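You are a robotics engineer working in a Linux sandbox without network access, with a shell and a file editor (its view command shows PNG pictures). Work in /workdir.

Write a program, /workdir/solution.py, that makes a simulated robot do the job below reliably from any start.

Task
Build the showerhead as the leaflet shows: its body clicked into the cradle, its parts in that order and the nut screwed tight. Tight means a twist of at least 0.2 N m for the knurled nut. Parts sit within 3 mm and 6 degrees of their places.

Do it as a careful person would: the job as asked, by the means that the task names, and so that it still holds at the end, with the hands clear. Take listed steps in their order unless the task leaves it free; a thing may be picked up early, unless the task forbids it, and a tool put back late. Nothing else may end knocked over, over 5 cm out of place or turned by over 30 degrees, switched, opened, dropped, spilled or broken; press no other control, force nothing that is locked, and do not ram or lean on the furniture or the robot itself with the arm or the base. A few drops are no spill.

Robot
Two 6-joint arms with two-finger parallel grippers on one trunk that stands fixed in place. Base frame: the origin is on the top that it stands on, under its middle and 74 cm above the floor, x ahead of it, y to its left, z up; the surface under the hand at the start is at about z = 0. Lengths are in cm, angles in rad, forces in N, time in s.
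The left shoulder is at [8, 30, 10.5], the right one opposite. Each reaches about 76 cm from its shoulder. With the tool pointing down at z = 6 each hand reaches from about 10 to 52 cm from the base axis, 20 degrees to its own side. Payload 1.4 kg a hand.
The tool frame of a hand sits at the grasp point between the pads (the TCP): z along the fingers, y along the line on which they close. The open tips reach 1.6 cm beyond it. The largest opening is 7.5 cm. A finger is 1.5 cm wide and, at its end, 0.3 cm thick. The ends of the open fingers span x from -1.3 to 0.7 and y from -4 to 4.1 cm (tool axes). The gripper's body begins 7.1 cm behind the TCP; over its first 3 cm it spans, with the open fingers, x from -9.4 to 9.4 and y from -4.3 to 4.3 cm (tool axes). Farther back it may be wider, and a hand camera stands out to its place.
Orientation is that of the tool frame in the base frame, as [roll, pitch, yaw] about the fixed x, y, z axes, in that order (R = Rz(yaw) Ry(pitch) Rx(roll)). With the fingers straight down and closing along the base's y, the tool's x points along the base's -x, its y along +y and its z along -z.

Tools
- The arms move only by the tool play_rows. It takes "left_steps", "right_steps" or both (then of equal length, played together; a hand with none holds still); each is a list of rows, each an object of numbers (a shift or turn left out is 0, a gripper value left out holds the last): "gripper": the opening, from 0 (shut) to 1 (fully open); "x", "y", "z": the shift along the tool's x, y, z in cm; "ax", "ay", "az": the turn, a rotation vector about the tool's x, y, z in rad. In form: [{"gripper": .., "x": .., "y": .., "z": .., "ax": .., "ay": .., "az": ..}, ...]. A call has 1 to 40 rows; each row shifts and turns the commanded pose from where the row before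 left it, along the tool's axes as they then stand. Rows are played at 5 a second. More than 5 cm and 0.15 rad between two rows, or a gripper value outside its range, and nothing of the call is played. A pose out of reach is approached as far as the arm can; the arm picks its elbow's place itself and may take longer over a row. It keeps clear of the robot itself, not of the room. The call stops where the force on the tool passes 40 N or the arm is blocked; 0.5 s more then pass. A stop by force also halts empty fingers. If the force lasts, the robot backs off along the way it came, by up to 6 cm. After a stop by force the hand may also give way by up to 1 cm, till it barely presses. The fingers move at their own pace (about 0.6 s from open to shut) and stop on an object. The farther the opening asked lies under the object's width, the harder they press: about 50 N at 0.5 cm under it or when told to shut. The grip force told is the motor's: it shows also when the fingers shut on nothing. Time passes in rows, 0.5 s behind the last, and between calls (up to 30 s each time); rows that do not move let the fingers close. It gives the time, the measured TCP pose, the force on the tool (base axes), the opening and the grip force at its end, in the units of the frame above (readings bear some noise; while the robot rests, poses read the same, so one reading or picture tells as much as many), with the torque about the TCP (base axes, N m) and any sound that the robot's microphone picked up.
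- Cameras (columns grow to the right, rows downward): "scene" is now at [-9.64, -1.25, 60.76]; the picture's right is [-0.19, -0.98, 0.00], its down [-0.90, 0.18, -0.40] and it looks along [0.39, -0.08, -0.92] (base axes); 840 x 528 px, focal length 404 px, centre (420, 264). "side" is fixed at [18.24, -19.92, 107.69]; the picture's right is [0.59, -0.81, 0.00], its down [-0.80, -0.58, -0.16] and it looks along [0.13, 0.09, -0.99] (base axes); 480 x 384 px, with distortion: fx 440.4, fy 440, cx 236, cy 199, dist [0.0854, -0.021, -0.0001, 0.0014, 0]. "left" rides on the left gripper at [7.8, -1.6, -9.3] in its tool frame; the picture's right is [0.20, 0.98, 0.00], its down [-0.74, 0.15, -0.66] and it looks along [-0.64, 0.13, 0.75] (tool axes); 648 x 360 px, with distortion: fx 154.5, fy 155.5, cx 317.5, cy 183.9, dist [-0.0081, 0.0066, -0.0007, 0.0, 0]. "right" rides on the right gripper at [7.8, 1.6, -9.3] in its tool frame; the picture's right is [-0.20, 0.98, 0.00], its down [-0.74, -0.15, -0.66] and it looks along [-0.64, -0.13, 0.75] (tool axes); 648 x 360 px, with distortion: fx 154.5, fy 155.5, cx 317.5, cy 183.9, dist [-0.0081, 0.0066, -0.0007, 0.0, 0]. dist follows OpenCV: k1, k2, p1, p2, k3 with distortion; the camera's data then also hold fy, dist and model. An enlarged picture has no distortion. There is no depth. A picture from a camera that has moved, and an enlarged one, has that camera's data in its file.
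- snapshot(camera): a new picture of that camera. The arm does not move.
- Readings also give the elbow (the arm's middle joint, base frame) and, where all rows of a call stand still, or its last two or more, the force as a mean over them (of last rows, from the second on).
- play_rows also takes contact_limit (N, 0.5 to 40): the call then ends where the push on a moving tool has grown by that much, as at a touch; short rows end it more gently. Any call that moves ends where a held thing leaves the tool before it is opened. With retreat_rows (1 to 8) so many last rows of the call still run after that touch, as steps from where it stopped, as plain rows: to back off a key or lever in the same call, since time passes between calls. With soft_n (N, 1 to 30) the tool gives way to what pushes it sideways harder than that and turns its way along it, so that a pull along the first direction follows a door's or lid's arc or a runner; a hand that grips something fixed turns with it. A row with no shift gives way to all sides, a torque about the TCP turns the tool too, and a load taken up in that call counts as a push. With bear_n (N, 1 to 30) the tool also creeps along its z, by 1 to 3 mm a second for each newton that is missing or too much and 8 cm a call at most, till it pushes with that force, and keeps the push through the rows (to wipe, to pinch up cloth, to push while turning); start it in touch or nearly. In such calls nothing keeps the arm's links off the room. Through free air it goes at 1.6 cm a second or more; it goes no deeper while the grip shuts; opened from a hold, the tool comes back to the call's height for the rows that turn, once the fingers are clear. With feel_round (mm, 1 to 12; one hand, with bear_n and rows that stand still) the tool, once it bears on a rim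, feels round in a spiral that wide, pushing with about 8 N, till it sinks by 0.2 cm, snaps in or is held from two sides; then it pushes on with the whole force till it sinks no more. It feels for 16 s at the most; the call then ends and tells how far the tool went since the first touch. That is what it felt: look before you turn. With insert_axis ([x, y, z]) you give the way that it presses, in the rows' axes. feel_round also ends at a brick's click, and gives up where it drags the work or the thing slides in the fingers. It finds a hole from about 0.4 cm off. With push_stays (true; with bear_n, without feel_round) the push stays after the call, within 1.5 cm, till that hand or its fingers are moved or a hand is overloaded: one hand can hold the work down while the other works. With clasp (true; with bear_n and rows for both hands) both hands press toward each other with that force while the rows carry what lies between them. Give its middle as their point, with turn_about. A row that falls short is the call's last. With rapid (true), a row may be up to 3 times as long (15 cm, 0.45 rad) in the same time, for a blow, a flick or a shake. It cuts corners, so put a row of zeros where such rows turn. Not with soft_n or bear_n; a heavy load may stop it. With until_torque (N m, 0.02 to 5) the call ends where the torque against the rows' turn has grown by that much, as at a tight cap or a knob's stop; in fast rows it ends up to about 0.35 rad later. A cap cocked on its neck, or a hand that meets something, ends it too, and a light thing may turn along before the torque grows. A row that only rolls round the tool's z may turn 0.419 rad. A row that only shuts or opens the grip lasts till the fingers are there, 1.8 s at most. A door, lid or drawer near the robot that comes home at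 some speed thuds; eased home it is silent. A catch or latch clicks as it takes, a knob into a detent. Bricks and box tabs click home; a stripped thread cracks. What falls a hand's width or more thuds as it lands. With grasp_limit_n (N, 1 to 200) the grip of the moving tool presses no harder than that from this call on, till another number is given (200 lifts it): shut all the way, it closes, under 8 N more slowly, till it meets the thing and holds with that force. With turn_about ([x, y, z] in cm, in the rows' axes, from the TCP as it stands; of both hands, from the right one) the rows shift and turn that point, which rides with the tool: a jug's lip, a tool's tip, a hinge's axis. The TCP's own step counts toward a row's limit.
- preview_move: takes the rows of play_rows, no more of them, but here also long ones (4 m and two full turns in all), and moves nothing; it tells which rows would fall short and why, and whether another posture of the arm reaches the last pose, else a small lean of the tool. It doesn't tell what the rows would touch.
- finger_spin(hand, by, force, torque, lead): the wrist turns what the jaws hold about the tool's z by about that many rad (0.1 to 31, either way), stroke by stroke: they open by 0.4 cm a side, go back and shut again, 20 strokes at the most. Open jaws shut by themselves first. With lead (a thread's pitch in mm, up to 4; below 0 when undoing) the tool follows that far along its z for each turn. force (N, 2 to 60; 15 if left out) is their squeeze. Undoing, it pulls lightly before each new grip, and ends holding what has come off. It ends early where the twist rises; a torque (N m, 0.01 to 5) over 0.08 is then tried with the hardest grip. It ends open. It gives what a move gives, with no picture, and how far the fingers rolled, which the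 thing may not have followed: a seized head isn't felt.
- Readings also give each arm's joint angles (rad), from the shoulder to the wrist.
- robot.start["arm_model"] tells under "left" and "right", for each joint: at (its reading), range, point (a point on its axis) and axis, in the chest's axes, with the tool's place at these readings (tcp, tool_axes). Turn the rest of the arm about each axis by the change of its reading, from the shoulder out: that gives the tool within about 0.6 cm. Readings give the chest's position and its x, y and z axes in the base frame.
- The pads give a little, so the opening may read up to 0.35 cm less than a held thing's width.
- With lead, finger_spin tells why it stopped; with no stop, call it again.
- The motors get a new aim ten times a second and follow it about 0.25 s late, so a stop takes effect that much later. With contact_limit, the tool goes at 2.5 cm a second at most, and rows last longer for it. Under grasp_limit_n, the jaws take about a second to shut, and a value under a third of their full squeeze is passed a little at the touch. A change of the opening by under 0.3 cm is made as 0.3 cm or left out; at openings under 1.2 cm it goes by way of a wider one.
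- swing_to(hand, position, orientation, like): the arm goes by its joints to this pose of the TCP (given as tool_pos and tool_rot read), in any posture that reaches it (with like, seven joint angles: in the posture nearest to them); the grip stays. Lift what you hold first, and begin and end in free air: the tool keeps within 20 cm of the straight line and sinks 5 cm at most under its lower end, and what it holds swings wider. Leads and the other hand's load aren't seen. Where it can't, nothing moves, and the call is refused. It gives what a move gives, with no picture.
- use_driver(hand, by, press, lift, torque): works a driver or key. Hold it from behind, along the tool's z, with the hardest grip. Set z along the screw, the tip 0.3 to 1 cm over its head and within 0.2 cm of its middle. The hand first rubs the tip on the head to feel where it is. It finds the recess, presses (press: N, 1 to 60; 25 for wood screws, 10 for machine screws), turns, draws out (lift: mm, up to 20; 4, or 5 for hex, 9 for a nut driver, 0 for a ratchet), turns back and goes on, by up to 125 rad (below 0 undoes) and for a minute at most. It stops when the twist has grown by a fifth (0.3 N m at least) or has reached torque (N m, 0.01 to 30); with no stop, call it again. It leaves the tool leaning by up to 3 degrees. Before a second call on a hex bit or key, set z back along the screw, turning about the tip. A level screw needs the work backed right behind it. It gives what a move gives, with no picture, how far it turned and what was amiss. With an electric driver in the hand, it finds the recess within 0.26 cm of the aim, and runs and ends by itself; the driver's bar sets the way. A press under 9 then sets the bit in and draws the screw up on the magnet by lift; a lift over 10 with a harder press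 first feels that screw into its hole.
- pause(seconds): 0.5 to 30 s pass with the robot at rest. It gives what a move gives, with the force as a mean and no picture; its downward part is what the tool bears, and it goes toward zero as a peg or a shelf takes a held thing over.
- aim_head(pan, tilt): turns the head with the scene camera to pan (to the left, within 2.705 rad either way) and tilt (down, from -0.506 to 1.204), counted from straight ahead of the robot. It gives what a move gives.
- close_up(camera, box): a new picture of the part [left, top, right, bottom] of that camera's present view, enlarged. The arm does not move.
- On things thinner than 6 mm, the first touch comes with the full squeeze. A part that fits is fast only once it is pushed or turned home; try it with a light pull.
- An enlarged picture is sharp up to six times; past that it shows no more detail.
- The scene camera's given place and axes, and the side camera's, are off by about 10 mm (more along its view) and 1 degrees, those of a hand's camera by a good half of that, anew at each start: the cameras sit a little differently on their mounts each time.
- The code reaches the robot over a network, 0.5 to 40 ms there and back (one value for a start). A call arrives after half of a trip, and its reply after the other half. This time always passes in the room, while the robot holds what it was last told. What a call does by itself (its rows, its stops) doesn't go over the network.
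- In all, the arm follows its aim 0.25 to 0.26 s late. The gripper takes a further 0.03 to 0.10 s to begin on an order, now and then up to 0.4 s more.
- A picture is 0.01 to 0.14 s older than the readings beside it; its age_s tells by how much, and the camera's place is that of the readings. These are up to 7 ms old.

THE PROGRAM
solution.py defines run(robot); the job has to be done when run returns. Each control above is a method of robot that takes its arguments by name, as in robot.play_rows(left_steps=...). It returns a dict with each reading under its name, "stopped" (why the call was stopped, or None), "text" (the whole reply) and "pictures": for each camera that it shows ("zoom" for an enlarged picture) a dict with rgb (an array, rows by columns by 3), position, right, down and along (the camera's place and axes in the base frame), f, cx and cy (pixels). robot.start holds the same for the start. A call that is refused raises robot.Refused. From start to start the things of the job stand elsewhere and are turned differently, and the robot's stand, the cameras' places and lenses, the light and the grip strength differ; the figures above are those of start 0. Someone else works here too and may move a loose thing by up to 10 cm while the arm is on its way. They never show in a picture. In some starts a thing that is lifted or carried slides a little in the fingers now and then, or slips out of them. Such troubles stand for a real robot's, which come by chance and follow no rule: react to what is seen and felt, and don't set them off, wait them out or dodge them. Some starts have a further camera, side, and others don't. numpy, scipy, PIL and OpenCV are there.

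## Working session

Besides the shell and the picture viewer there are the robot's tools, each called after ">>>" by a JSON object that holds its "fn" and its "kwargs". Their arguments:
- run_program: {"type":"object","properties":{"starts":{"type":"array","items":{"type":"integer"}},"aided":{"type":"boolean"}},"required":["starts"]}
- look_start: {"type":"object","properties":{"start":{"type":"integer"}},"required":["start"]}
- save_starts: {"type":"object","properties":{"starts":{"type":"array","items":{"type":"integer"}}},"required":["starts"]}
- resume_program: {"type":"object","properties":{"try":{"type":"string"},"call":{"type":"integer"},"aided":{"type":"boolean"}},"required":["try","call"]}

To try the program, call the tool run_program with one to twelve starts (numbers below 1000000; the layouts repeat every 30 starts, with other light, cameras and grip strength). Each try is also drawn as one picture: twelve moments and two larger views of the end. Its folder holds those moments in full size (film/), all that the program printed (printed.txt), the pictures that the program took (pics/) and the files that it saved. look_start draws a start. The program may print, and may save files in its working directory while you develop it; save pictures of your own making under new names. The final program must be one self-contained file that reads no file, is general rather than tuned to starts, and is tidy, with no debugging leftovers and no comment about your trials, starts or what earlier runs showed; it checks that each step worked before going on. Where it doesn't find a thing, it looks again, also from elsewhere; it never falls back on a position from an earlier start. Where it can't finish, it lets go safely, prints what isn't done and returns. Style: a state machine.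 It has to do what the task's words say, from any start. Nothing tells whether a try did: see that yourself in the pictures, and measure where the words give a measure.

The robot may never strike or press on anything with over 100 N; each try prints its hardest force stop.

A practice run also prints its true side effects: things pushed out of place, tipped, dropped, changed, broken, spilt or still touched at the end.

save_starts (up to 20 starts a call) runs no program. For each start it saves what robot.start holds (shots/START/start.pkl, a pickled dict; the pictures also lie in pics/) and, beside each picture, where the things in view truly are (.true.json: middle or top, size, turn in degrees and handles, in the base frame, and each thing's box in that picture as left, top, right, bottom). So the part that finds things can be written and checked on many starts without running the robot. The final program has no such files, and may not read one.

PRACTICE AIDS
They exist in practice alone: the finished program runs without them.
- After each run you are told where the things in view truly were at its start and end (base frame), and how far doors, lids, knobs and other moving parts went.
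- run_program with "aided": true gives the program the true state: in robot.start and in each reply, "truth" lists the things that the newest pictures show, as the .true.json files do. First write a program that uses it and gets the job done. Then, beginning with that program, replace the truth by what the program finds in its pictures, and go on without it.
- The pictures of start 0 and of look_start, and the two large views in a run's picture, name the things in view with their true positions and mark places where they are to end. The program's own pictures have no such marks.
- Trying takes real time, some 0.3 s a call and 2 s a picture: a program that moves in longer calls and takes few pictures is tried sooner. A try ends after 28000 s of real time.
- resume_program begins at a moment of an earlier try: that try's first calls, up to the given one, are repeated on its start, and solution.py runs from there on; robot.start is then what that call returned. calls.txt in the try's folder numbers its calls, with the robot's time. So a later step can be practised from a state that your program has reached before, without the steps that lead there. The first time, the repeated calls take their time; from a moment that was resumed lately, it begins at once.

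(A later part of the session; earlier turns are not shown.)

```bash
cd /workdir; ls; ls src dev runs; cat src/00_head.py src/10_geometry.py src/20_kinematics.py
```

```text
__pycache__
dev
pics
runs
shots
solution.py
src
start0
tmp
dev:
cal1.py
cal2.py
cal3.py
cal4.py
cal5.py
cal6.py
col.py
dims.py
dims2.py
dl.py
e1.py
e10.py
e11.py
e12.py
e2.py
e3.py
e4.py
e5.py
e6.py
e7.py
e8.py
e9.py
fing.py
geo.py
jerr.py
kin0.py
lag.py
m0.py
mk.py
mont.py
pr.sh
rect.py
sheet.py
vis0.py

runs:
002_start1
004_start1
005_start1
006_start1
007_start1
007_start31
008_start1
009_start1
010_start1
011_start1
012_start1
013_start1
014_start1
015_start1
016_start1
017_start1
018_start1
019_start1
020_start1

src:
00_head.py
10_geometry.py
20_kinematics.py
"""Builds the filter showerhead of the leaflet. Lengths are in cm, angles in rad."""
import itertools
from dataclasses import dataclass, field

import cv2
import numpy as np
from scipy.spatial.transform import Rotation

# ---------------------------------------------------------------- geometry

PI = np.pi
UP = np.array([0.0, 0.0, 1.0])
DOWN = np.diag([-1.0, 1.0, -1.0])  # tool axes with the fingers pointing down


def axis_turn(axis, angle):
    """Rotation(s) about a coordinate axis; angle may be an array."""
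    angle = np.asarray(angle, float)
    i, j = (axis + 1) % 3, (axis + 2) % 3
    R = np.zeros(angle.shape + (3, 3))
    R[..., axis, axis] = 1
    R[..., i, i] = R[..., j, j] = np.cos(angle)
    R[..., j, i] = np.sin(angle)
    R[..., i, j] = -R[..., j, i]
    return R


def rx(angle):
    return axis_turn(0, angle)


def ry(angle):
    return axis_turn(1, angle)


def rz(angle):
    return axis_turn(2, angle)


def rot(vector):
    return cv2.Rodrigues(np.array(vector, float))[0]


def rotvec(R):
    return Rotation.from_matrix(R).as_rotvec()


def pose(R=np.eye(3), p=(0, 0, 0)):
    R, p = np.asarray(R, float), np.asarray(p, float)
    T = np.zeros(np.broadcast_shapes(R.shape[:-2], p.shape[:-1]) + (4, 4))
    T[..., :3, :3], T[..., :3, 3], T[..., 3, 3] = R, p, 1
    return T


def shift(x=0.0, y=0.0, z=0.0):
    return pose(p=(x, y, z))


def nudge(x):
    """The small motion given by a shift and a rotation vector."""
    return pose(rot(x[3:6]), x[:3])


def unnudge(T):
    return np.concatenate([T[..., :3, 3], rotvec(T[..., :3, :3])], -1)


def inv(T):
    R = np.swapaxes(T[..., :3, :3], -1, -2)
    return pose(R, -(R @ T[..., :3, 3:])[..., 0])


def apply(T, points):
    return np.asarray(points, float) @ np.swapaxes(T[..., :3, :3], -1, -2) + (
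        T[..., None, :3, 3] if T.ndim > 2 else T[:3, 3])


def norm(v):
    return np.linalg.norm(v, axis=-1)


def unit(v):
    return v / np.maximum(norm(v), 1e-9)[..., None]


def wrap(angle):
    return (angle + PI) % (2 * PI) - PI


def heading(T):
    return np.arctan2(T[1, 0], T[0, 0])


def lean(T):
    """The angle between a thing's z axis and the vertical."""
    return np.arccos(np.clip(T[2, 2], -1, 1))


def flat(x, y, yaw=0.0, z=0.0):
    return pose(rz(yaw), (x, y, z))


def ring(radius, z=0.0, count=12):
    a = np.arange(count) * 2 * PI / count
    return np.c_[radius * np.cos(a), radius * np.sin(a), np.full(count, z)]


def corners(lo, hi):
    return np.array(list(itertools.product(*zip(lo, hi))), float)


def jacobian(f, x, step=1e-5):
    y = f(x)
    return y, np.stack([(f(x + step * e) - y) / step for e in np.eye(len(x))], -1)


# -------------------------------------------------------------- kinematics

class Kinematics:
    """One arm. Its six joint angles are counted from the pose with the upper
    arm upright, the forearm ahead and the fingers down.

    The nominal model matches the robot's readings. The true model adds the
    errors that are learnt from the hand camera: a shifted base, joint offsets,
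    the camera's seat, play in the gears and the wrist's sag.
    """

    SHOULDER, UPPER, FORE, DROP = 2.0, 26.41, np.array([24.5, 0.0, 6.0]), 7.4
    WRIST_TO_TCP = np.array([4.4, 0.0, 16.625])
    BASE, OFFSET, SEAT, PLAY, SAG = (slice(0, 6), slice(6, 12), slice(12, 18),
                                     slice(18, 24), slice(24, 26))
    PRIOR = np.r_[np.zeros(18), np.radians([.16, .03, .03, .04, .1, .05]), .007, .015]
    SPREAD = np.r_[[.7] * 3, .02, .02, .001, .02, .02, .025, .04, .03, .03,
                   [.45] * 3, [.009] * 3, [.0006] * 6, .004, .004]

    def __init__(self, hand, start):
        model = start["arm_model"][hand]
        self.hand = hand
        self.side = 1 if hand == "left" else -1
        self.origin = np.r_[model["point"][0][:2], model["point"][1][2] + start["chest position"][2]]
        ends = np.array([self.from_reading(q) for q in np.array(model["range"]).T])
        self.lo, self.hi = ends.min(0), ends.max(0)
        self.nominal_mount = inv(self.read_pose(start)) @ camera_pose(start["pictures"][hand])
        self.errors = self.PRIOR.copy()

    def read_pose(self, reply):
        R = Rotation.from_euler("xyz", reply[self.hand + "_tool_rot"]).as_matrix()
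        return pose(R, reply[self.hand + "_tool_pos"])

    def from_reading(self, q):
        s = self.side
        return np.array([-s * q[0], q[1], q[3] - PI / 2, q[4] - PI / 2, s * (q[5] - PI / 2), s * q[6]])

    def to_reading(self, a):
        s = self.side
        return [float(q) for q in (-s * a[0], a[1], 0, a[2] + PI / 2, a[3] + PI / 2,
                                   s * a[4] + PI / 2, s * a[5])]

    def chain(self, a):
        """Shoulder, elbow, forearm end, wrist and tool pose for joint angles a."""
        R = rz(a[..., 0])
        shoulder = self.origin + R[..., 0] * self.SHOULDER
        R = R @ ry(a[..., 1])
        elbow = shoulder + R[..., 2] * self.UPPER
        R = R @ ry(a[..., 2])
        end = elbow + R @ self.FORE
        R = R @ ry(a[..., 3])
        wrist = end - R[..., 2] * self.DROP
        R = R @ rx(a[..., 4]) @ rz(a[..., 5]) @ DOWN
        return shoulder, elbow, end, wrist, pose(R, wrist + R @ self.WRIST_TO_TCP)

    def forward(self, a):
        return self.chain(a)[-1]

    def inverse(self, T):
        """Joint angles for nominal tool pose(s) T; NaN where out of reach."""
        R = T[..., :3, :3]
        w = T[..., :3, 3] - R @ self.WRIST_TO_TCP - self.origin
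        swivel = np.arctan2(w[..., 1], w[..., 0])
        M = rz(-swivel) @ R @ DOWN
        pitch = np.arctan2(M[..., 0, 2], M[..., 2, 2])
        r = norm(w[..., :2]) - self.SHOULDER + self.DROP * np.sin(pitch)
        z = w[..., 2] + self.DROP * np.cos(pitch)
        upper, fore = self.UPPER, norm(self.FORE)
        c = (r * r + z * z - upper ** 2 - fore ** 2) / (2 * upper * fore)
        bend = np.arccos(np.where(abs(c) < 1, c, np.nan))
        lift = np.arctan2(r, z) - np.arctan2(fore * np.sin(bend), upper + fore * c)
        elbow = bend - np.arctan2(self.FORE[0], self.FORE[2])
        return np.stack([swivel, lift, elbow, pitch - lift - elbow,
                         np.arcsin(np.clip(-M[..., 1, 2], -1, 1)),
                         np.arctan2(M[..., 1, 0], M[..., 1, 1])], -1)

    def room(self, a):
        """How far the joints are from their ends and the elbow from straight."""
        bend = a[..., 2] + np.arctan2(self.FORE[0], self.FORE[2])
        spare = np.minimum(np.minimum(a - self.lo, self.hi - a).min(-1), bend - 0.12)
        return np.nan_to_num(spare, nan=-1.0)

    def _base(self, errors):
        return pose(p=self.origin) @ nudge(errors[self.BASE]) @ pose(p=-self.origin)

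    def _bias(self, a, errors):
        pitch = a[..., 1:4].sum(-1)
        bias = np.zeros_like(a) + errors[self.OFFSET]
        bias[..., 3] -= errors[self.SAG][0] * 1.5 * np.sin(pitch)
        bias[..., 4] -= errors[self.SAG][1] * 0.7 * np.cos(pitch) * np.sin(a[..., 4])
        return bias

    def true_pose(self, a, slack=0.0, errors=None):
        """Where the tool really is; slack is each gear's side of its play, -1 to 1."""
        errors = self.errors if errors is None else errors
        return self._base(errors) @ self.forward(a + self._bias(a, errors) + slack * errors[self.PLAY])

    def true_inverse(self, T):
        a = self.inverse(inv(self._base(self.errors)) @ T)
        return a - self._bias(a, self.errors)

    def mount(self, errors=None):
        """The hand camera's pose in the tool frame."""
        return self.nominal_mount @ nudge((self.errors if errors is None else errors)[self.SEAT])


def camera_pose(picture):
    axes = np.stack([picture["right"], picture["down"], picture["along"]], 1)
    return pose(Rotation.from_matrix(axes).as_matrix(), picture["position"])
```

```bash
cd /workdir; cat dev/m0.py; cat dev/e12.py; cat dev/mk.py dev/pr.sh
```

```text
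import pickle, time
np.set_printoptions(precision=3,suppress=True,linewidth=200)
class Rec:
    def __init__(s,robot): s.r=robot; s.log=[('start',{},{k:v for k,v in robot.start.items() if k!='pictures'})]; s.start=robot.start; s.Refused=robot.Refused
    def __getattr__(s,n):
        def f(**k):
            t=time.time(); r=getattr(s.r,n)(**k)
            e={a:b for a,b in r.items() if a!='pictures'}; e['cams']={c:{a:b for a,b in p.items() if a!='rgb'} for c,p in r['pictures'].items()}; e['wall']=time.time()-t
            s.log.append((n,k,e)); return r
        return f
    def save(s): pickle.dump(s.log,open('log.pkl','wb'))
ERR={'left':[-0.43008, 0.08559, -0.0713, 0.00231, -0.02432, -0.0, -0.00028, 0.01906, -0.00315, -0.01191, -0.00078, 0.00289, 0.2714, -0.25944, -0.45486, -0.00111, -0.00015, -0.00188, 0.00283, 0.00032, 0.00066, 0.00081, 0.00178, 0.00055, 0.00644, 0.01393],
'right':[-1.00248, -0.17923, -0.24015, -0.00108, -0.01278, 0.0, 0.00112, 0.00935, -0.01211, -0.02722, 0.00194, -0.01167, 0.36465, 0.18652, 0.56612, -0.01235, 0.00034, -0.00031, 0.00289, 0.00034, 0.00049, 0.00058, 0.00144, 0.00115, 0.00296, 0.01169]}
START0=PICKLED
def tool(p,yaw=0.,tilt=0.): return pose(rz(yaw)@ry(-tilt)@DOWN,p)
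def notes(r): return [l for l in r['text'].split('\n') if not l.startswith(('left_','right_','chest','head','clock','left joints','right joints'))]
KEYS=('x','y','z','ax','ay','az')
class Arm:
    def __init__(s,robot,h):
        s.r=robot; s.h=h; s.k=Kinematics(h,START0); s.k.errors=np.array(ERR[h]); s.slack=np.zeros(6)
        s.last=robot.start; s.a=s.k.inverse(s.k.read_pose(s.last)); s.C=s.k.read_pose(s.last); s.gain=np.ones((2,6)); s.verbose=False
    def take(s,r):
        a=s.k.inverse(s.k.read_pose(r)); s.slack=np.clip(s.slack-(a-s.a)/.003,-1,1); s.a=a; s.last=r
        if r['stopped'] or notes(r): print('  NOTE',r['stopped'],notes(r))
        return r
    @property
    def T(s): return s.k.true_pose(s.a,s.slack)
    @property
    def aim(s): return s.k.inverse(s.C)
    def band(s,a):
        re=26.4*np.sin(a[1]); rw=re+25.2*np.cos(a[1]+a[2]-.24)
        return np.array([6,3+21*abs(rw+.5*re)/50,18,15.5,16,12.5])*1e-3
    def play(s,aims,hold=2,grip=None,**k):
        rows=[]
        for a in aims:
            T=s.k.forward(a); d=unnudge(inv(s.C)@T); n=int(max(norm(d[:3])/4.8,norm(d[3:])/.145))+1
            a0=s.aim
            for i in range(1,n+1):
                T=s.k.forward(a0+(a-a0)*i/n); rows.append(dict(zip(KEYS,map(float,unnudge(inv(s.C)@T))))); s.C=T
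        rows+=[{} for _ in range(hold)]
        if grip is not None: rows[0]['gripper']=grip
        for i in range(0,len(rows),40):
            r=s.take(s.r.play_rows(**{s.h+'_steps':rows[i:i+40]},**k))
            if r['stopped']: break
        return r
    def follow(s,A,**k):
        A=np.array(A); d=np.diff(np.r_[[s.a],A],axis=0); tot=A[-1]-s.a
        dirn=np.clip(d/(.03*abs(d).max(1,keepdims=True)+1e-9),-1,1)
        return s.play([a+e*s.band(a)*.9 for a,e in zip(A,dirn)],**k)
    def joint(s,T,**k):
        a=s.k.true_inverse(T); assert s.k.room(a)>0.02,a
        n=int(max(abs(a-s.a).max()/.09,norm(T[:3,3]-s.T[:3,3])/3))+1
        return s.follow([s.a+(a-s.a)*i/n for i in range(1,n+1)],**k)
    def line(s,T,step=1.,**k):
        T0=s.T; d=T[:3,3]-T0[:3,3]; w=rotvec(T0[:3,:3].T@T[:3,:3]); n=int(max(norm(d)/step,norm(w)/.08))+1
        A=[s.k.true_inverse(pose(T0[:3,:3]@rot(w*i/n),T0[:3,3]+d*i/n)) for i in range(1,n+1)]
        assert min(s.k.room(a) for a in A)>0.01,A
        return s.follow(A,**k)
    def settle(s,T,tol=.06,n=8):
        lag=None; hist=[]; extra=np.zeros((2,6))
        for i in range(n):
            f=lambda a:np.r_[(X:=s.k.true_pose(a,s.slack))[:3,3]-T[:3,3],rotvec(X[:3,:3]@T[:3,:3].T)]
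            e,J=jacobian(f,s.a); hist.append('%.2f/%.0f'%(norm(e[:3])*10,norm(e[3:])*1e3))
            if norm(e[:3])<tol and norm(e[3:])<.015: break
            if norm(e[3:])>.015: d=-np.linalg.solve(J,e); d[3:]*=abs(d[3:])>.003
            else: d=np.zeros(6)
            d[:3]=-np.linalg.solve(J[:3,:3],e[:3]+J[:3,3:]@d[3:])
            d[:3]*=abs(d[:3])*norm(J[:3,:3].T)>tol*.45
            sg=np.sign(d); ix=(sg>0).astype(int),np.arange(6); b=s.band(s.a); a0=s.a
            aim=s.a+d+sg*(b*.8+extra[ix]); aim[sg==0]=(s.a+np.clip(s.aim-s.a,-.5*b,.5*b))[sg==0]
            s.play([aim],hold=2)
            mv=s.a-a0; short=(d-mv)*sg; extra[ix]+=np.where((mv*sg<.0004)&(sg!=0),np.maximum(short,.1*b),short)
            if s.verbose: print('   want',d*1e3,'got',mv*1e3,'lag',(s.aim-s.a)*1e3)
        print('  settle',*hist)
    def grip(s,g,**k): return s.take(s.r.play_rows(**{s.h+'_steps':[{'gripper':g},{},{}]},**k))
    def sync(s):
        r=s.last; s.take(s.r.swing_to(hand=s.h,position=r[s.h+'_tool_pos'],orientation=r[s.h+'_tool_rot'],like=r[s.h+'_joint angles'])); s.C=s.k.read_pose(r)
    def show(s,t=''):
        r=s.last; h=s.h; print(t,'t',r['clock'],'T',s.T[:3,3],'F',r.get(h+'_mean force',r[h+'_force']),'M',r[h+'_wrist_torque'],'w',r[h+'_gripper_width'],r[h+'_grip_force'],'lag',((s.aim-s.a)*1e3).round(1))
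    def zoom(s,c,r,z=(0,2)):
        M=s.T@s.k.mount(); d=apply(inv(M),np.r_[ring(r,z[0]),ring(r,z[1])]+[c[0],c[1],0]); u=[317.5,183.9]+155*d[:,:2]/np.maximum(d[:,2:],1)
        return s.r.close_up(camera=s.h,box=[int(x) for x in (*np.clip(u.min(0)-8,0,[600,320]),*np.clip(u.max(0)+8,40,[648,360]))])
def truth(robot,*names,box=None):
    r=robot.close_up(camera='scene',box=box) if box else robot.snapshot(camera='scene')
    t={x['name'].split()[-1]:x for x in r['truth']}
    for n in names: print('  TRUE',n,{k:v for k,v in t.get(n,{}).items() if k in('centre','yaw','tilt','foot_top_z')})
    return t
def run(robot):
    robot=Rec(robot)
    try: go(robot)
    finally: robot.save()
def pad(p,yaw,tilt): return tool(p,yaw,tilt)@shift(-.15,0,-1.05)
box=[350,170,450,260]; C=np.array([31.0,8.02])
def go(robot):
    L=Arm(robot,'left'); az=np.arctan2(C[1]-30,C[0]-6)
    v=L.k.read_pose(L.last)[:3,:3].T@[0,0,.8]; L.take(robot.play_rows(left_steps=[dict(zip('xyz',map(float,v))),{},{'gripper':.52},{},{}])); L.sync()
    z=8.0; span=1.6; at=lambda z,t:pad([*C,z+1.05],az+t,0)
    def arc(z0,z1,t0,t1,step=.14,**k):
        n=int(abs(t1-t0)/step)+1
        return L.follow([L.k.true_inverse(at(z0+(z1-z0)*i/n,t0+(t1-t0)*i/n)) for i in range(1,n+1)],**k)
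    t=0
    for i in range(20):
        arc(z,z,t,span); L.show('back'); L.grip(0,grasp_limit_n=20); L.show('shut'); z=truth(robot,'nut',box=box)['nut']['centre'][2]-.72
        r=arc(z,z-.06,span,-span,until_torque=.3); t=-span; L.show('turned'); z=truth(robot,'nut',box=box)['nut']['centre'][2]-.72
        if r['stopped']: break
        L.grip(.52)
    for i in range(14):
        L.take(robot.play_rows(left_steps=[{'az':.02},{},{}])); L.show('more'); print('   a6',L.a[5].round(3),L.last['left_wrist_torque']); truth(robot,'nut',box=box)
        if abs(L.last['left_wrist_torque'][2])>1.1: break
import sys,pickle,numpy as np
st=pickle.load(open('/workdir/shots/1/start.pkl','rb'))
def plain(x):
    if isinstance(x,dict): return {k:plain(v) for k,v in x.items() if k not in('rgb','text','truth')}
    if isinstance(x,np.ndarray): return x.tolist()
    return x
src=''.join(open(f'/workdir/src/{f}.py').read() for f in('00_head','10_geometry','20_kinematics'))+open('/workdir/dev/m0.py').read().replace('PICKLED',repr(plain(st)))+open(sys.argv[1]).read()
open('/workdir/solution.py','w').write(src)
d=${1:-$(ls -d /workdir/runs/* | tail -1)}; sed "s/ M \[[^]]*\]//; s/ lag .*//; s/'centre': //; s/'foot_top_z': //; s/'yaw': //" $d/printed.txt | sed -z 's/\n  TRUE/ |/g' | cut -c1-200
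```

```bash
cd /workdir; cat dev/vis0.py dev/geo.py dev/cal3.py dev/dl.py dev/mont.py
```

```text
from dl import *
from scipy.optimize import least_squares
class View:
    def __init__(s,p):
        s.p=p; s.img=cv2.GaussianBlur(p['rgb'].astype(np.float32),(0,0),0.8); s.f=p['f']; s.c=np.array([p['cx'],p['cy']])-.5; s.T=campose(p); s.h,s.w=s.img.shape[:2]
    def px(s,P): return s.c+s.f*P[...,:2]/np.maximum(P[...,2:],.5)
    def sample(s,uv): 
        uv=uv.astype(np.float32); return cv2.remap(s.img,uv[...,0],uv[...,1],cv2.INTER_LINEAR,borderMode=cv2.BORDER_REPLICATE)
def tf(T,P): return np.asarray(P,float)@T[:3,:3].T+T[:3,3]
def dT(x): return pose(rot(x[3:6]),x[:3])
def unit(v): return v/np.maximum(np.linalg.norm(v,axis=-1,keepdims=True),1e-9)
def warm(c): return (c[...,0]-c[...,1])/(c.sum(-1)+30)
def normals(v,T,P,t,out):
    u=v.px(tf(T,P)); d=unit(v.px(tf(T,P+.01*t))-u); n=np.stack([-d[:,1],d[:,0]],1)
    n*=np.sign(((v.px(tf(T,P+.01*out))-u)*n).sum(1))[:,None]; return u,n
def search(v,u,n,rng,score,gap=3.):
    """best edge along each normal; score(inside,outside,gradient)->strength"""
    st=.5; k=int(rng/st); g=int(gap/st); s=np.arange(-k-g-1,k+g+2)*st
    C=v.sample(u[:,None]+s[None,:,None]*n[:,None]); m=2*k+3
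    G=(C[:,g+1:g+1+m]-C[:,g-1:g-1+m])
    S=score(C[:,:m],C[:,2*g:2*g+m],G); mag,okk=S
    peak=(mag[:,1:-1]>=mag[:,:-2])&(mag[:,1:-1]>mag[:,2:])&okk[:,1:-1]
    sc=np.where(peak,mag[:,1:-1],0)*np.exp(-.5*(np.arange(-k,k+1)/max(k,1))**2)
    j=sc.argmax(1); i=np.arange(len(u)); a,b,c=mag[i,j],mag[i,j+1],mag[i,j+2]
    off=(j-k+np.clip(.5*(a-c)/np.minimum(a-2*b+c,-1e-6),-.5,.5))*st
    q=u+off[:,None]*n
    good=(sc[i,j]>0)&(q[:,0]>2)&(q[:,1]>2)&(q[:,0]<v.w-3)&(q[:,1]<v.h-3)
    return q,good
def wood_edge(i,o,G):
    d=-(G[...,0]-G[...,1]); return d,(d>3)&(warm(i)>.035)&(warm(o)<-.02)
def box_sil(eye,lo,hi,rho,n=40):
    """silhouette of a box with rounded edges: list of (axis,signs,t)"""
    out=[]
    for ax in range(2):
        b=1-ax
        for sb in(-1,1):
            side=eye[b]>hi[b] if sb>0 else eye[b]<lo[b]
            for t in np.linspace(.03,.97,n if ax==0 else n//2): out.append((ax,sb,0 if side else 1,t))
    return np.array(out)
def box_pts(S,eye,lo,hi,rho,rho_b):
    N=len(S); P=np.zeros((N,3)); t=np.zeros((N,3)); o=np.zeros((N,3)); ax=S[:,0].astype(int); i=np.arange(N)
    r=np.where(S[:,2]>0,rho,rho_b)
    P[i,ax]=lo[ax]+S[:,3]*(hi-lo)[ax]; P[i,1-ax]=np.where(S[:,1]>0,hi[1-ax]-r,lo[1-ax]+r); P[:,2]=np.where(S[:,2]>0,hi[2]-r,lo[2]+r)
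    t[i,ax]=1; o[i,1-ax]=S[:,1]; o[:,2]=S[:,2]*2-1
    m=unit(np.cross(P-eye,t)); m*=np.sign((m*o).sum(1))[:,None]
    return P+r[:,None]*m,t,m
def draw(v,pts,out,scale=2):
    im=cv2.resize(v.p['rgb'][:,:,::-1],None,fx=scale,fy=scale,interpolation=cv2.INTER_CUBIC)
    for u,col in pts:
        for a in u:
            if np.abs(a).max()<5000: cv2.circle(im,tuple(int(round(x)) for x in ((a+.5)*scale-.5)*8),10,col,-1,cv2.LINE_AA,3)
    cv2.imwrite(out,im)
"""true camera poses for start 1, from the tour"""
import vis0, dl, pickle, numpy as np, cv2
from vis0 import View, search, normals, draw, least_squares
for f in ('00_head','10_geometry','20_kinematics'): exec(open(f'/workdir/src/{f}.py').read())
start=pickle.load(open('/workdir/shots/1/start.pkl','rb')); K={h:Kinematics(h,start) for h in ('left','right')}
def slacks(run):
    L=pickle.load(open(run+'/log.pkl','rb')); out={}
    for h,k in K.items():
        s=np.zeros(6); a0=k.inverse(k.read_pose(L[0][2]))
        for n,_,r in L[1:]:
            if 'left_tool_pos' not in r: continue
            a=k.inverse(k.read_pose(r)); s=np.clip(s-(a-a0)/.003,-1,1); a0=a; out[h,r['clock']]=(a,s)
    return out
G,V=pickle.load(open('/workdir/tmp/cal3.pkl','rb')); S=slacks('/workdir/runs/007_start1')
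for h,k in K.items():
    D=[(S[h,p['read']['clock']],T) for p,T,r,cov in V if r=='runs/007_start1' and p['cam']==h and np.sqrt(np.trace(cov[3:,3:]))<.02]
    A=np.array([d[0][0] for d in D]); SL=np.array([d[0][1] for d in D]); TT=np.array([d[1] for d in D])
    raw=lambda x:unnudge(inv(k.true_pose(A,SL,x))@inv(TT)@inv(k.mount(x)))
    r=least_squares(lambda x:np.r_[(raw(x)/[.03,.03,.03,.001,.001,.001]).ravel(),(x-k.PRIOR)/k.SPREAD],k.PRIOR,x_scale=k.SPREAD); k.errors=r.x
    if __name__=='__main__': print(h,raw(r.x).std(0),(r.x-k.PRIOR)/k.SPREAD)
def views(run):
    S=slacks(run); out=[]
    for p in dl.zooms(run):
        v=View(p)
        if p['cam'] in K: k=K[p['cam']]; v.T=k.true_pose(*S[p['cam'],p['read']['clock']])@k.mount()
        out.append(v)
    return out
from vis0 import *
g,obs=pickle.load(open('tmp/cal1.pkl','rb'))
def green(c): return (c[...,1]-.6*c[...,0]-.4*c[...,2])/(c.sum(-1)+30)
def sil_edge(i,o,G):
    d=np.linalg.norm(G,axis=-1); return d,(d>8)&(green(o)>.035)&(green(i)<.02)
TRUE={'cart':(15.3,-.2),'filt':(54.2,22.1),'rot':(48.8,32.8),'seal':(22.6,4.3),'plate':(46.2,10.9),'nut':(41.8,-4.7)}
G=dict(bx=31.2,by=7.35,byaw=np.radians(-90.2),x0=-5.85,x1=18.75,bw=5.4,bh=1.2,rho=.15,rhob=.15,cc=0.)
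PR=dict(x0=1e-3)
for k,(r,h) in dict(cart=(2.9,1.),filt=(2.9,1.),rot=(2.8,.8),seal=(.9,.8),plate=(4.35,.4)).items():
    G.update({k+'x':TRUE[k][0],k+'y':TRUE[k][1],k+'r':r,k+'h':h,k+'b':0.}); PR.update({k+'x':.03,k+'y':.03,k+'b':.02})
names=list(G); g0=np.array([G[k] for k in names]); pri=np.array([PR.get(k,.5) for k in names])
def model(G,T,S=None):
    W=pose(rz(G['byaw']),[G['bx'],G['by'],0]); eye=inv(T)[:3,3]; e=tf(inv(W),eye)
    lo,hi=np.array([G['x0'],-G['bw'],0]),np.array([G['x1'],G['bw'],G['bh']])
    if S is None:
        S={'b':box_sil(e,lo,hi,0)}
        for k in ('cart','filt','rot','seal','plate'):
            a0=np.arctan2(eye[1]-G[k+'y'],eye[0]-G[k+'x']); a=np.linspace(-1.25,1.25,16); S[k]=np.r_[np.c_[a0+a,0*a],np.c_[a0+PI+a,1+0*a]]
    P,t,o=box_pts(S['b'],e,lo,hi,G['rho'],G['rhob']); out=[(tf(W,P),t@W[:3,:3].T,o@W[:3,:3].T)]
    for k in list(S)[1:]:
        a=S[k][:,0]; o=np.c_[np.cos(a),np.sin(a),0*a]; P=o*G[k+'r']+[G[k+'x'],G[k+'y'],0]; P[:,2]=np.where(S[k][:,1]>0,G[k+'h'],G[k+'b']); out.append((P,np.c_[-o[:,1],o[:,0],0*a],o))
    return S,[np.concatenate(x) for x in zip(*out)]
W0=pose(rz(G['byaw']),[G['bx'],G['by'],0])
V=[[View(p),T@inv(W0),run] for p,T,e,n,run in obs if n>40]
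gv=g0.copy()
for it,rng in enumerate((10,8,5,4,3,2,2,2)):
    G=dict(zip(names,gv)); A=np.diag(1/pri**2)*.01; b=-(gv-g0)/pri**2*.01; keep=[]; allr=[]
    for e in V:
        v,T,_=e[:3]; v.c=np.array([v.p['cx'],v.p['cy']])-.5+G['cc']; S,(P,t,o)=model(G,T); u,n=normals(v,T,P,t,o); nb=len(S['b'])
        q1,k1=search(v,u[:nb],n[:nb],rng,wood_edge); q2,k2=search(v,u[nb:],n[nb:],rng,sil_edge); q=np.r_[q1,q2]; good=np.r_[k1,k2]&(tf(T,P)[:,2]>3)
        def f(gg,x):
            G2=dict(zip(names,gg)); P=model(G2,T,S)[1][0] if gg is not gv else P0
            return ((v.px(tf(dT(x)@T,P))+G2['cc']-G['cc']-q)*n).sum(1)[good]
        P0=P; z=np.zeros(6); r=f(gv,z); Jx=np.stack([(f(gv,np.eye(6)[k]*1e-5)-r)/1e-5 for k in range(6)],1); Jg=np.stack([(f(gv+np.eye(len(gv))[k]*1e-5,z)-r)/1e-5 for k in range(len(gv))],1)
        w=np.ones(len(r))
        for _ in range(6):
            x=np.linalg.lstsq(Jx*w[:,None],-r*w,rcond=None)[0]; w=1/np.sqrt(1+((r+Jx@x)/max(.25,rng/8))**2)
        Jxw,Jgw,rw=Jx*w[:,None],Jg*w[:,None],r*w; Pi=np.linalg.pinv(Jxw); Jr=Jgw-Jxw@(Pi@Jgw); rr=rw-Jxw@(Pi@rw)
        A+=Jr.T@Jr*.1; b-=Jr.T@rr*.1; keep.append((Pi@rw,Pi@Jgw)); allr.append(r+Jx@x); e[3:]=[np.linalg.inv(Jxw.T@Jxw),u[good],q[good]]
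    d=np.linalg.solve(A,b); gv=gv+d
    for e,(a,B) in zip(V,keep): e[1]=dT(-a-B@d)@e[1]
    print(it,np.median(np.abs(np.concatenate(allr))))
sd=np.sqrt(np.diag(np.linalg.inv(A)))*.1
print(' '.join(f'{k}={x:.3f}({s:.3f})' for k,x,s in zip(names,gv,sd)))
pickle.dump((dict(zip(names,gv)),[(e[0].p,e[1],e[2],e[3]) for e in V]),open('tmp/cal3.pkl','wb'))
draw(V[1][0],[(V[1][4],(0,0,255))],'tmp/a.png')
"""dev helpers: load a run's log with its pictures"""
import sys,json,glob,os,pickle,numpy as np,cv2
sys.path.insert(0,'/workdir/dev')
from kin0 import *
np.set_printoptions(precision=3,suppress=True,linewidth=200)
def pic(f):
    p={k:(np.array(v,float) if isinstance(v,list) else v) for k,v in json.load(open(f[:-4]+'.json')).items()}
    p['rgb']=cv2.imread(f)[:,:,::-1].copy(); p['file']=f; return p
def zooms(run):
    L=pickle.load(open(run+'/log.pkl','rb')); last=L[0][2]; out=[]
    files=sorted(glob.glob(run+'/pics/*zoom.png')); i=0
    for n,k,r in L[1:]:
        if 'left_tool_pos' in r: last=r
        if n=='close_up':
            p=pic(files[i]); i+=1; p['cam']=k['camera']; p['read']=last; p['box']=k['box']; p['truth']=r.get('truth'); out.append(p)
    return out
def campose(p): 
    R=np.stack([p['right'],p['down'],p['along']],1); U,_,V=np.linalg.svd(R); return pose(U@V,p['position'])
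def back(p,uv,z):
    uv=np.asarray(uv,float); d=((uv[...,0:1]-p['cx'])/p['f'])*p['right']+((uv[...,1:2]-p['cy'])/p['f'])*p['down']+p['along']
    return p['position']+d*((z-p['position'][2])/d[...,2:3])
import sys,glob
from PIL import Image, ImageDraw
def mont(files,out,cols=3,w=None):
    ims=[Image.open(f).convert('RGB') for f in files]
    W=w or max(i.width for i in ims); H=max(int(i.height*W/i.width) for i in ims)
    im=Image.new('RGB',(W*cols,H*((len(ims)+cols-1)//cols)))
    for k,(i,f) in enumerate(zip(ims,files)):
        i=i.resize((W,int(i.height*W/i.width)),Image.LANCZOS); ImageDraw.Draw(i).text((3,3),'/'.join(f.split('/')[-3::2]) if f.count('/')>1 else f,fill=(255,0,255)); im.paste(i,((k%cols)*W,(k//cols)*H))
    im.save(out)
if __name__=='__main__':
    mont(sys.argv[4:],sys.argv[1],int(sys.argv[2]),int(sys.argv[3]) or None)
```

```bash
cd /workdir; tail -30 runs/020_start1/calls.txt | cut -c1-220; bash dev/pr.sh | tail -30
```

```text
506 641.2 s play_rows
507 641.3 s close_up
508 642.4 s play_rows
509 642.5 s close_up
510 643.6 s play_rows
511 643.6 s close_up
512 644.8 s play_rows
513 644.8 s close_up
514 646.0 s play_rows
515 646.0 s close_up
516 647.1 s play_rows
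517 647.2 s close_up
518 648.3 s play_rows
519 648.4 s close_up
520 649.5 s play_rows
521 649.5 s close_up
522 650.7 s play_rows
523 650.7 s close_up
524 651.9 s play_rows
525 651.9 s close_up
526 653.1 s play_rows
527 653.1 s close_up
528 654.2 s play_rows
529 654.3 s close_up
530 655.4 s play_rows
531 655.5 s close_up
532 656.6 s play_rows
533 656.6 s close_up
534 657.8 s play_rows
535 657.8 s close_up
  NOTE stopped in row 7 (left hand): the held thing left the tool; the commanded pose is now the measured one ['stopped in row 7 (left hand): the held thing left the tool; the commanded pose is now th
turned t 641.2 T [32.4    8.213 10.384] F [-0.3, -0.2, 0.5] w 0.0 21.6 | nut {[31.0, 8.0, 8.0], -177.0, 'tilt': 0, [7.3, 8.7]}
more t 642.4 T [32.4    8.214 10.386] F [1.56, -0.69, 0.94] w 0.0 22.0
   a6 0.702 [0.02, 0.04, 0.07] | nut {[31.0, 8.0, 8.0], -177.0, 'tilt': 0, [7.3, 8.7]}
more t 643.6 T [32.398  8.297 10.352] F [0.71, -0.12, 0.45] w 0.0 22.1
   a6 0.682 [0.0, -0.01, 0.09] | nut {[31.0, 8.0, 8.0], -177.0, 'tilt': 0, [7.3, 8.7]}
more t 644.8 T [32.374  8.388 10.369] F [-0.3, 0.63, -0.34] w 0.0 22.4
   a6 0.662 [-0.02, 0.0, 0.06] | nut {[31.0, 8.0, 8.0], -177.0, 'tilt': 0, [7.3, 8.7]}
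more t 646.0 T [32.37   8.431 10.355] F [-0.27, 1.15, -0.32] w 0.0 21.3
   a6 0.645 [0.03, 0.01, 0.06] | nut {[31.0, 8.0, 8.0], -177.0, 'tilt': 0, [7.3, 8.7]}
more t 647.1 T [32.35   8.47  10.352] F [-0.93, 1.94, -0.46] w 0.0 22.5
   a6 0.627 [0.0, 0.02, 0.05] | nut {[31.0, 8.0, 8.0], -177.0, 'tilt': 0, [7.3, 8.7]}
more t 648.3 T [32.333  8.574 10.37 ] F [-2.54, 2.73, -1.11] w 0.0 22.2
   a6 0.605 [0.0, 0.05, -0.01] | nut {[31.0, 8.0, 8.0], -177.0, 'tilt': 0, [7.3, 8.7]}
more t 649.5 T [32.305  8.596 10.369] F [-3.48, 3.37, -1.78] w 0.0 21.5
   a6 0.589 [-0.01, -0.02, 0.08] | nut {[31.0, 8.0, 8.0], -177.0, 'tilt': 0, [7.3, 8.7]}
more t 650.7 T [32.268  8.624 10.347] F [-3.57, 3.52, -1.5] w 0.0 21.7
   a6 0.57 [0.01, -0.02, 0.06] | nut {[31.0, 8.0, 8.0], -177.0, 'tilt': 0, [7.3, 8.7]}
more t 651.9 T [32.212  8.619 10.348] F [-3.37, 3.29, -1.64] w 0.0 22.5
   a6 0.554 [-0.02, -0.01, 0.05] | nut {[31.0, 8.0, 8.0], -177.0, 'tilt': 0, [7.3, 8.7]}
more t 653.1 T [32.23   8.629 10.368] F [-5.75, 4.69, -2.56] w 0.0 21.9
   a6 0.535 [-0.02, 0.0, 0.03] | nut {[31.0, 8.0, 8.0], -177.0, 'tilt': 0, [7.3, 8.7]}
more t 654.2 T [32.199  8.629 10.377] F [-5.74, 4.95, -3.03] w 0.0 21.8
   a6 0.519 [0.0, -0.02, 0.09] | nut {[31.0, 8.0, 8.0], -177.0, 'tilt': 0, [7.3, 8.7]}
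more t 655.4 T [32.166  8.632 10.393] F [-5.72, 4.63, -2.56] w 0.0 21.6
   a6 0.504 [0.0, -0.02, 0.03] | nut {[31.0, 8.0, 8.0], -177.0, 'tilt': 0, [7.3, 8.7]}
more t 656.6 T [32.122  8.663 10.435] F [-5.72, 4.92, -3.1] w 0.0 21.9
   a6 0.48 [0.0, -0.03, 0.06] | nut {[31.0, 8.0, 8.0], -177.0, 'tilt': 0, [7.3, 8.7]}
more t 657.8 T [32.101  8.673 10.44 ] F [-5.85, 5.05, -2.72] w 0.0 22.6
   a6 0.466 [0.01, 0.0, 0.05] | nut {[31.0, 8.0, 8.0], -177.0, 'tilt': 0, [7.3, 8.7]}
```

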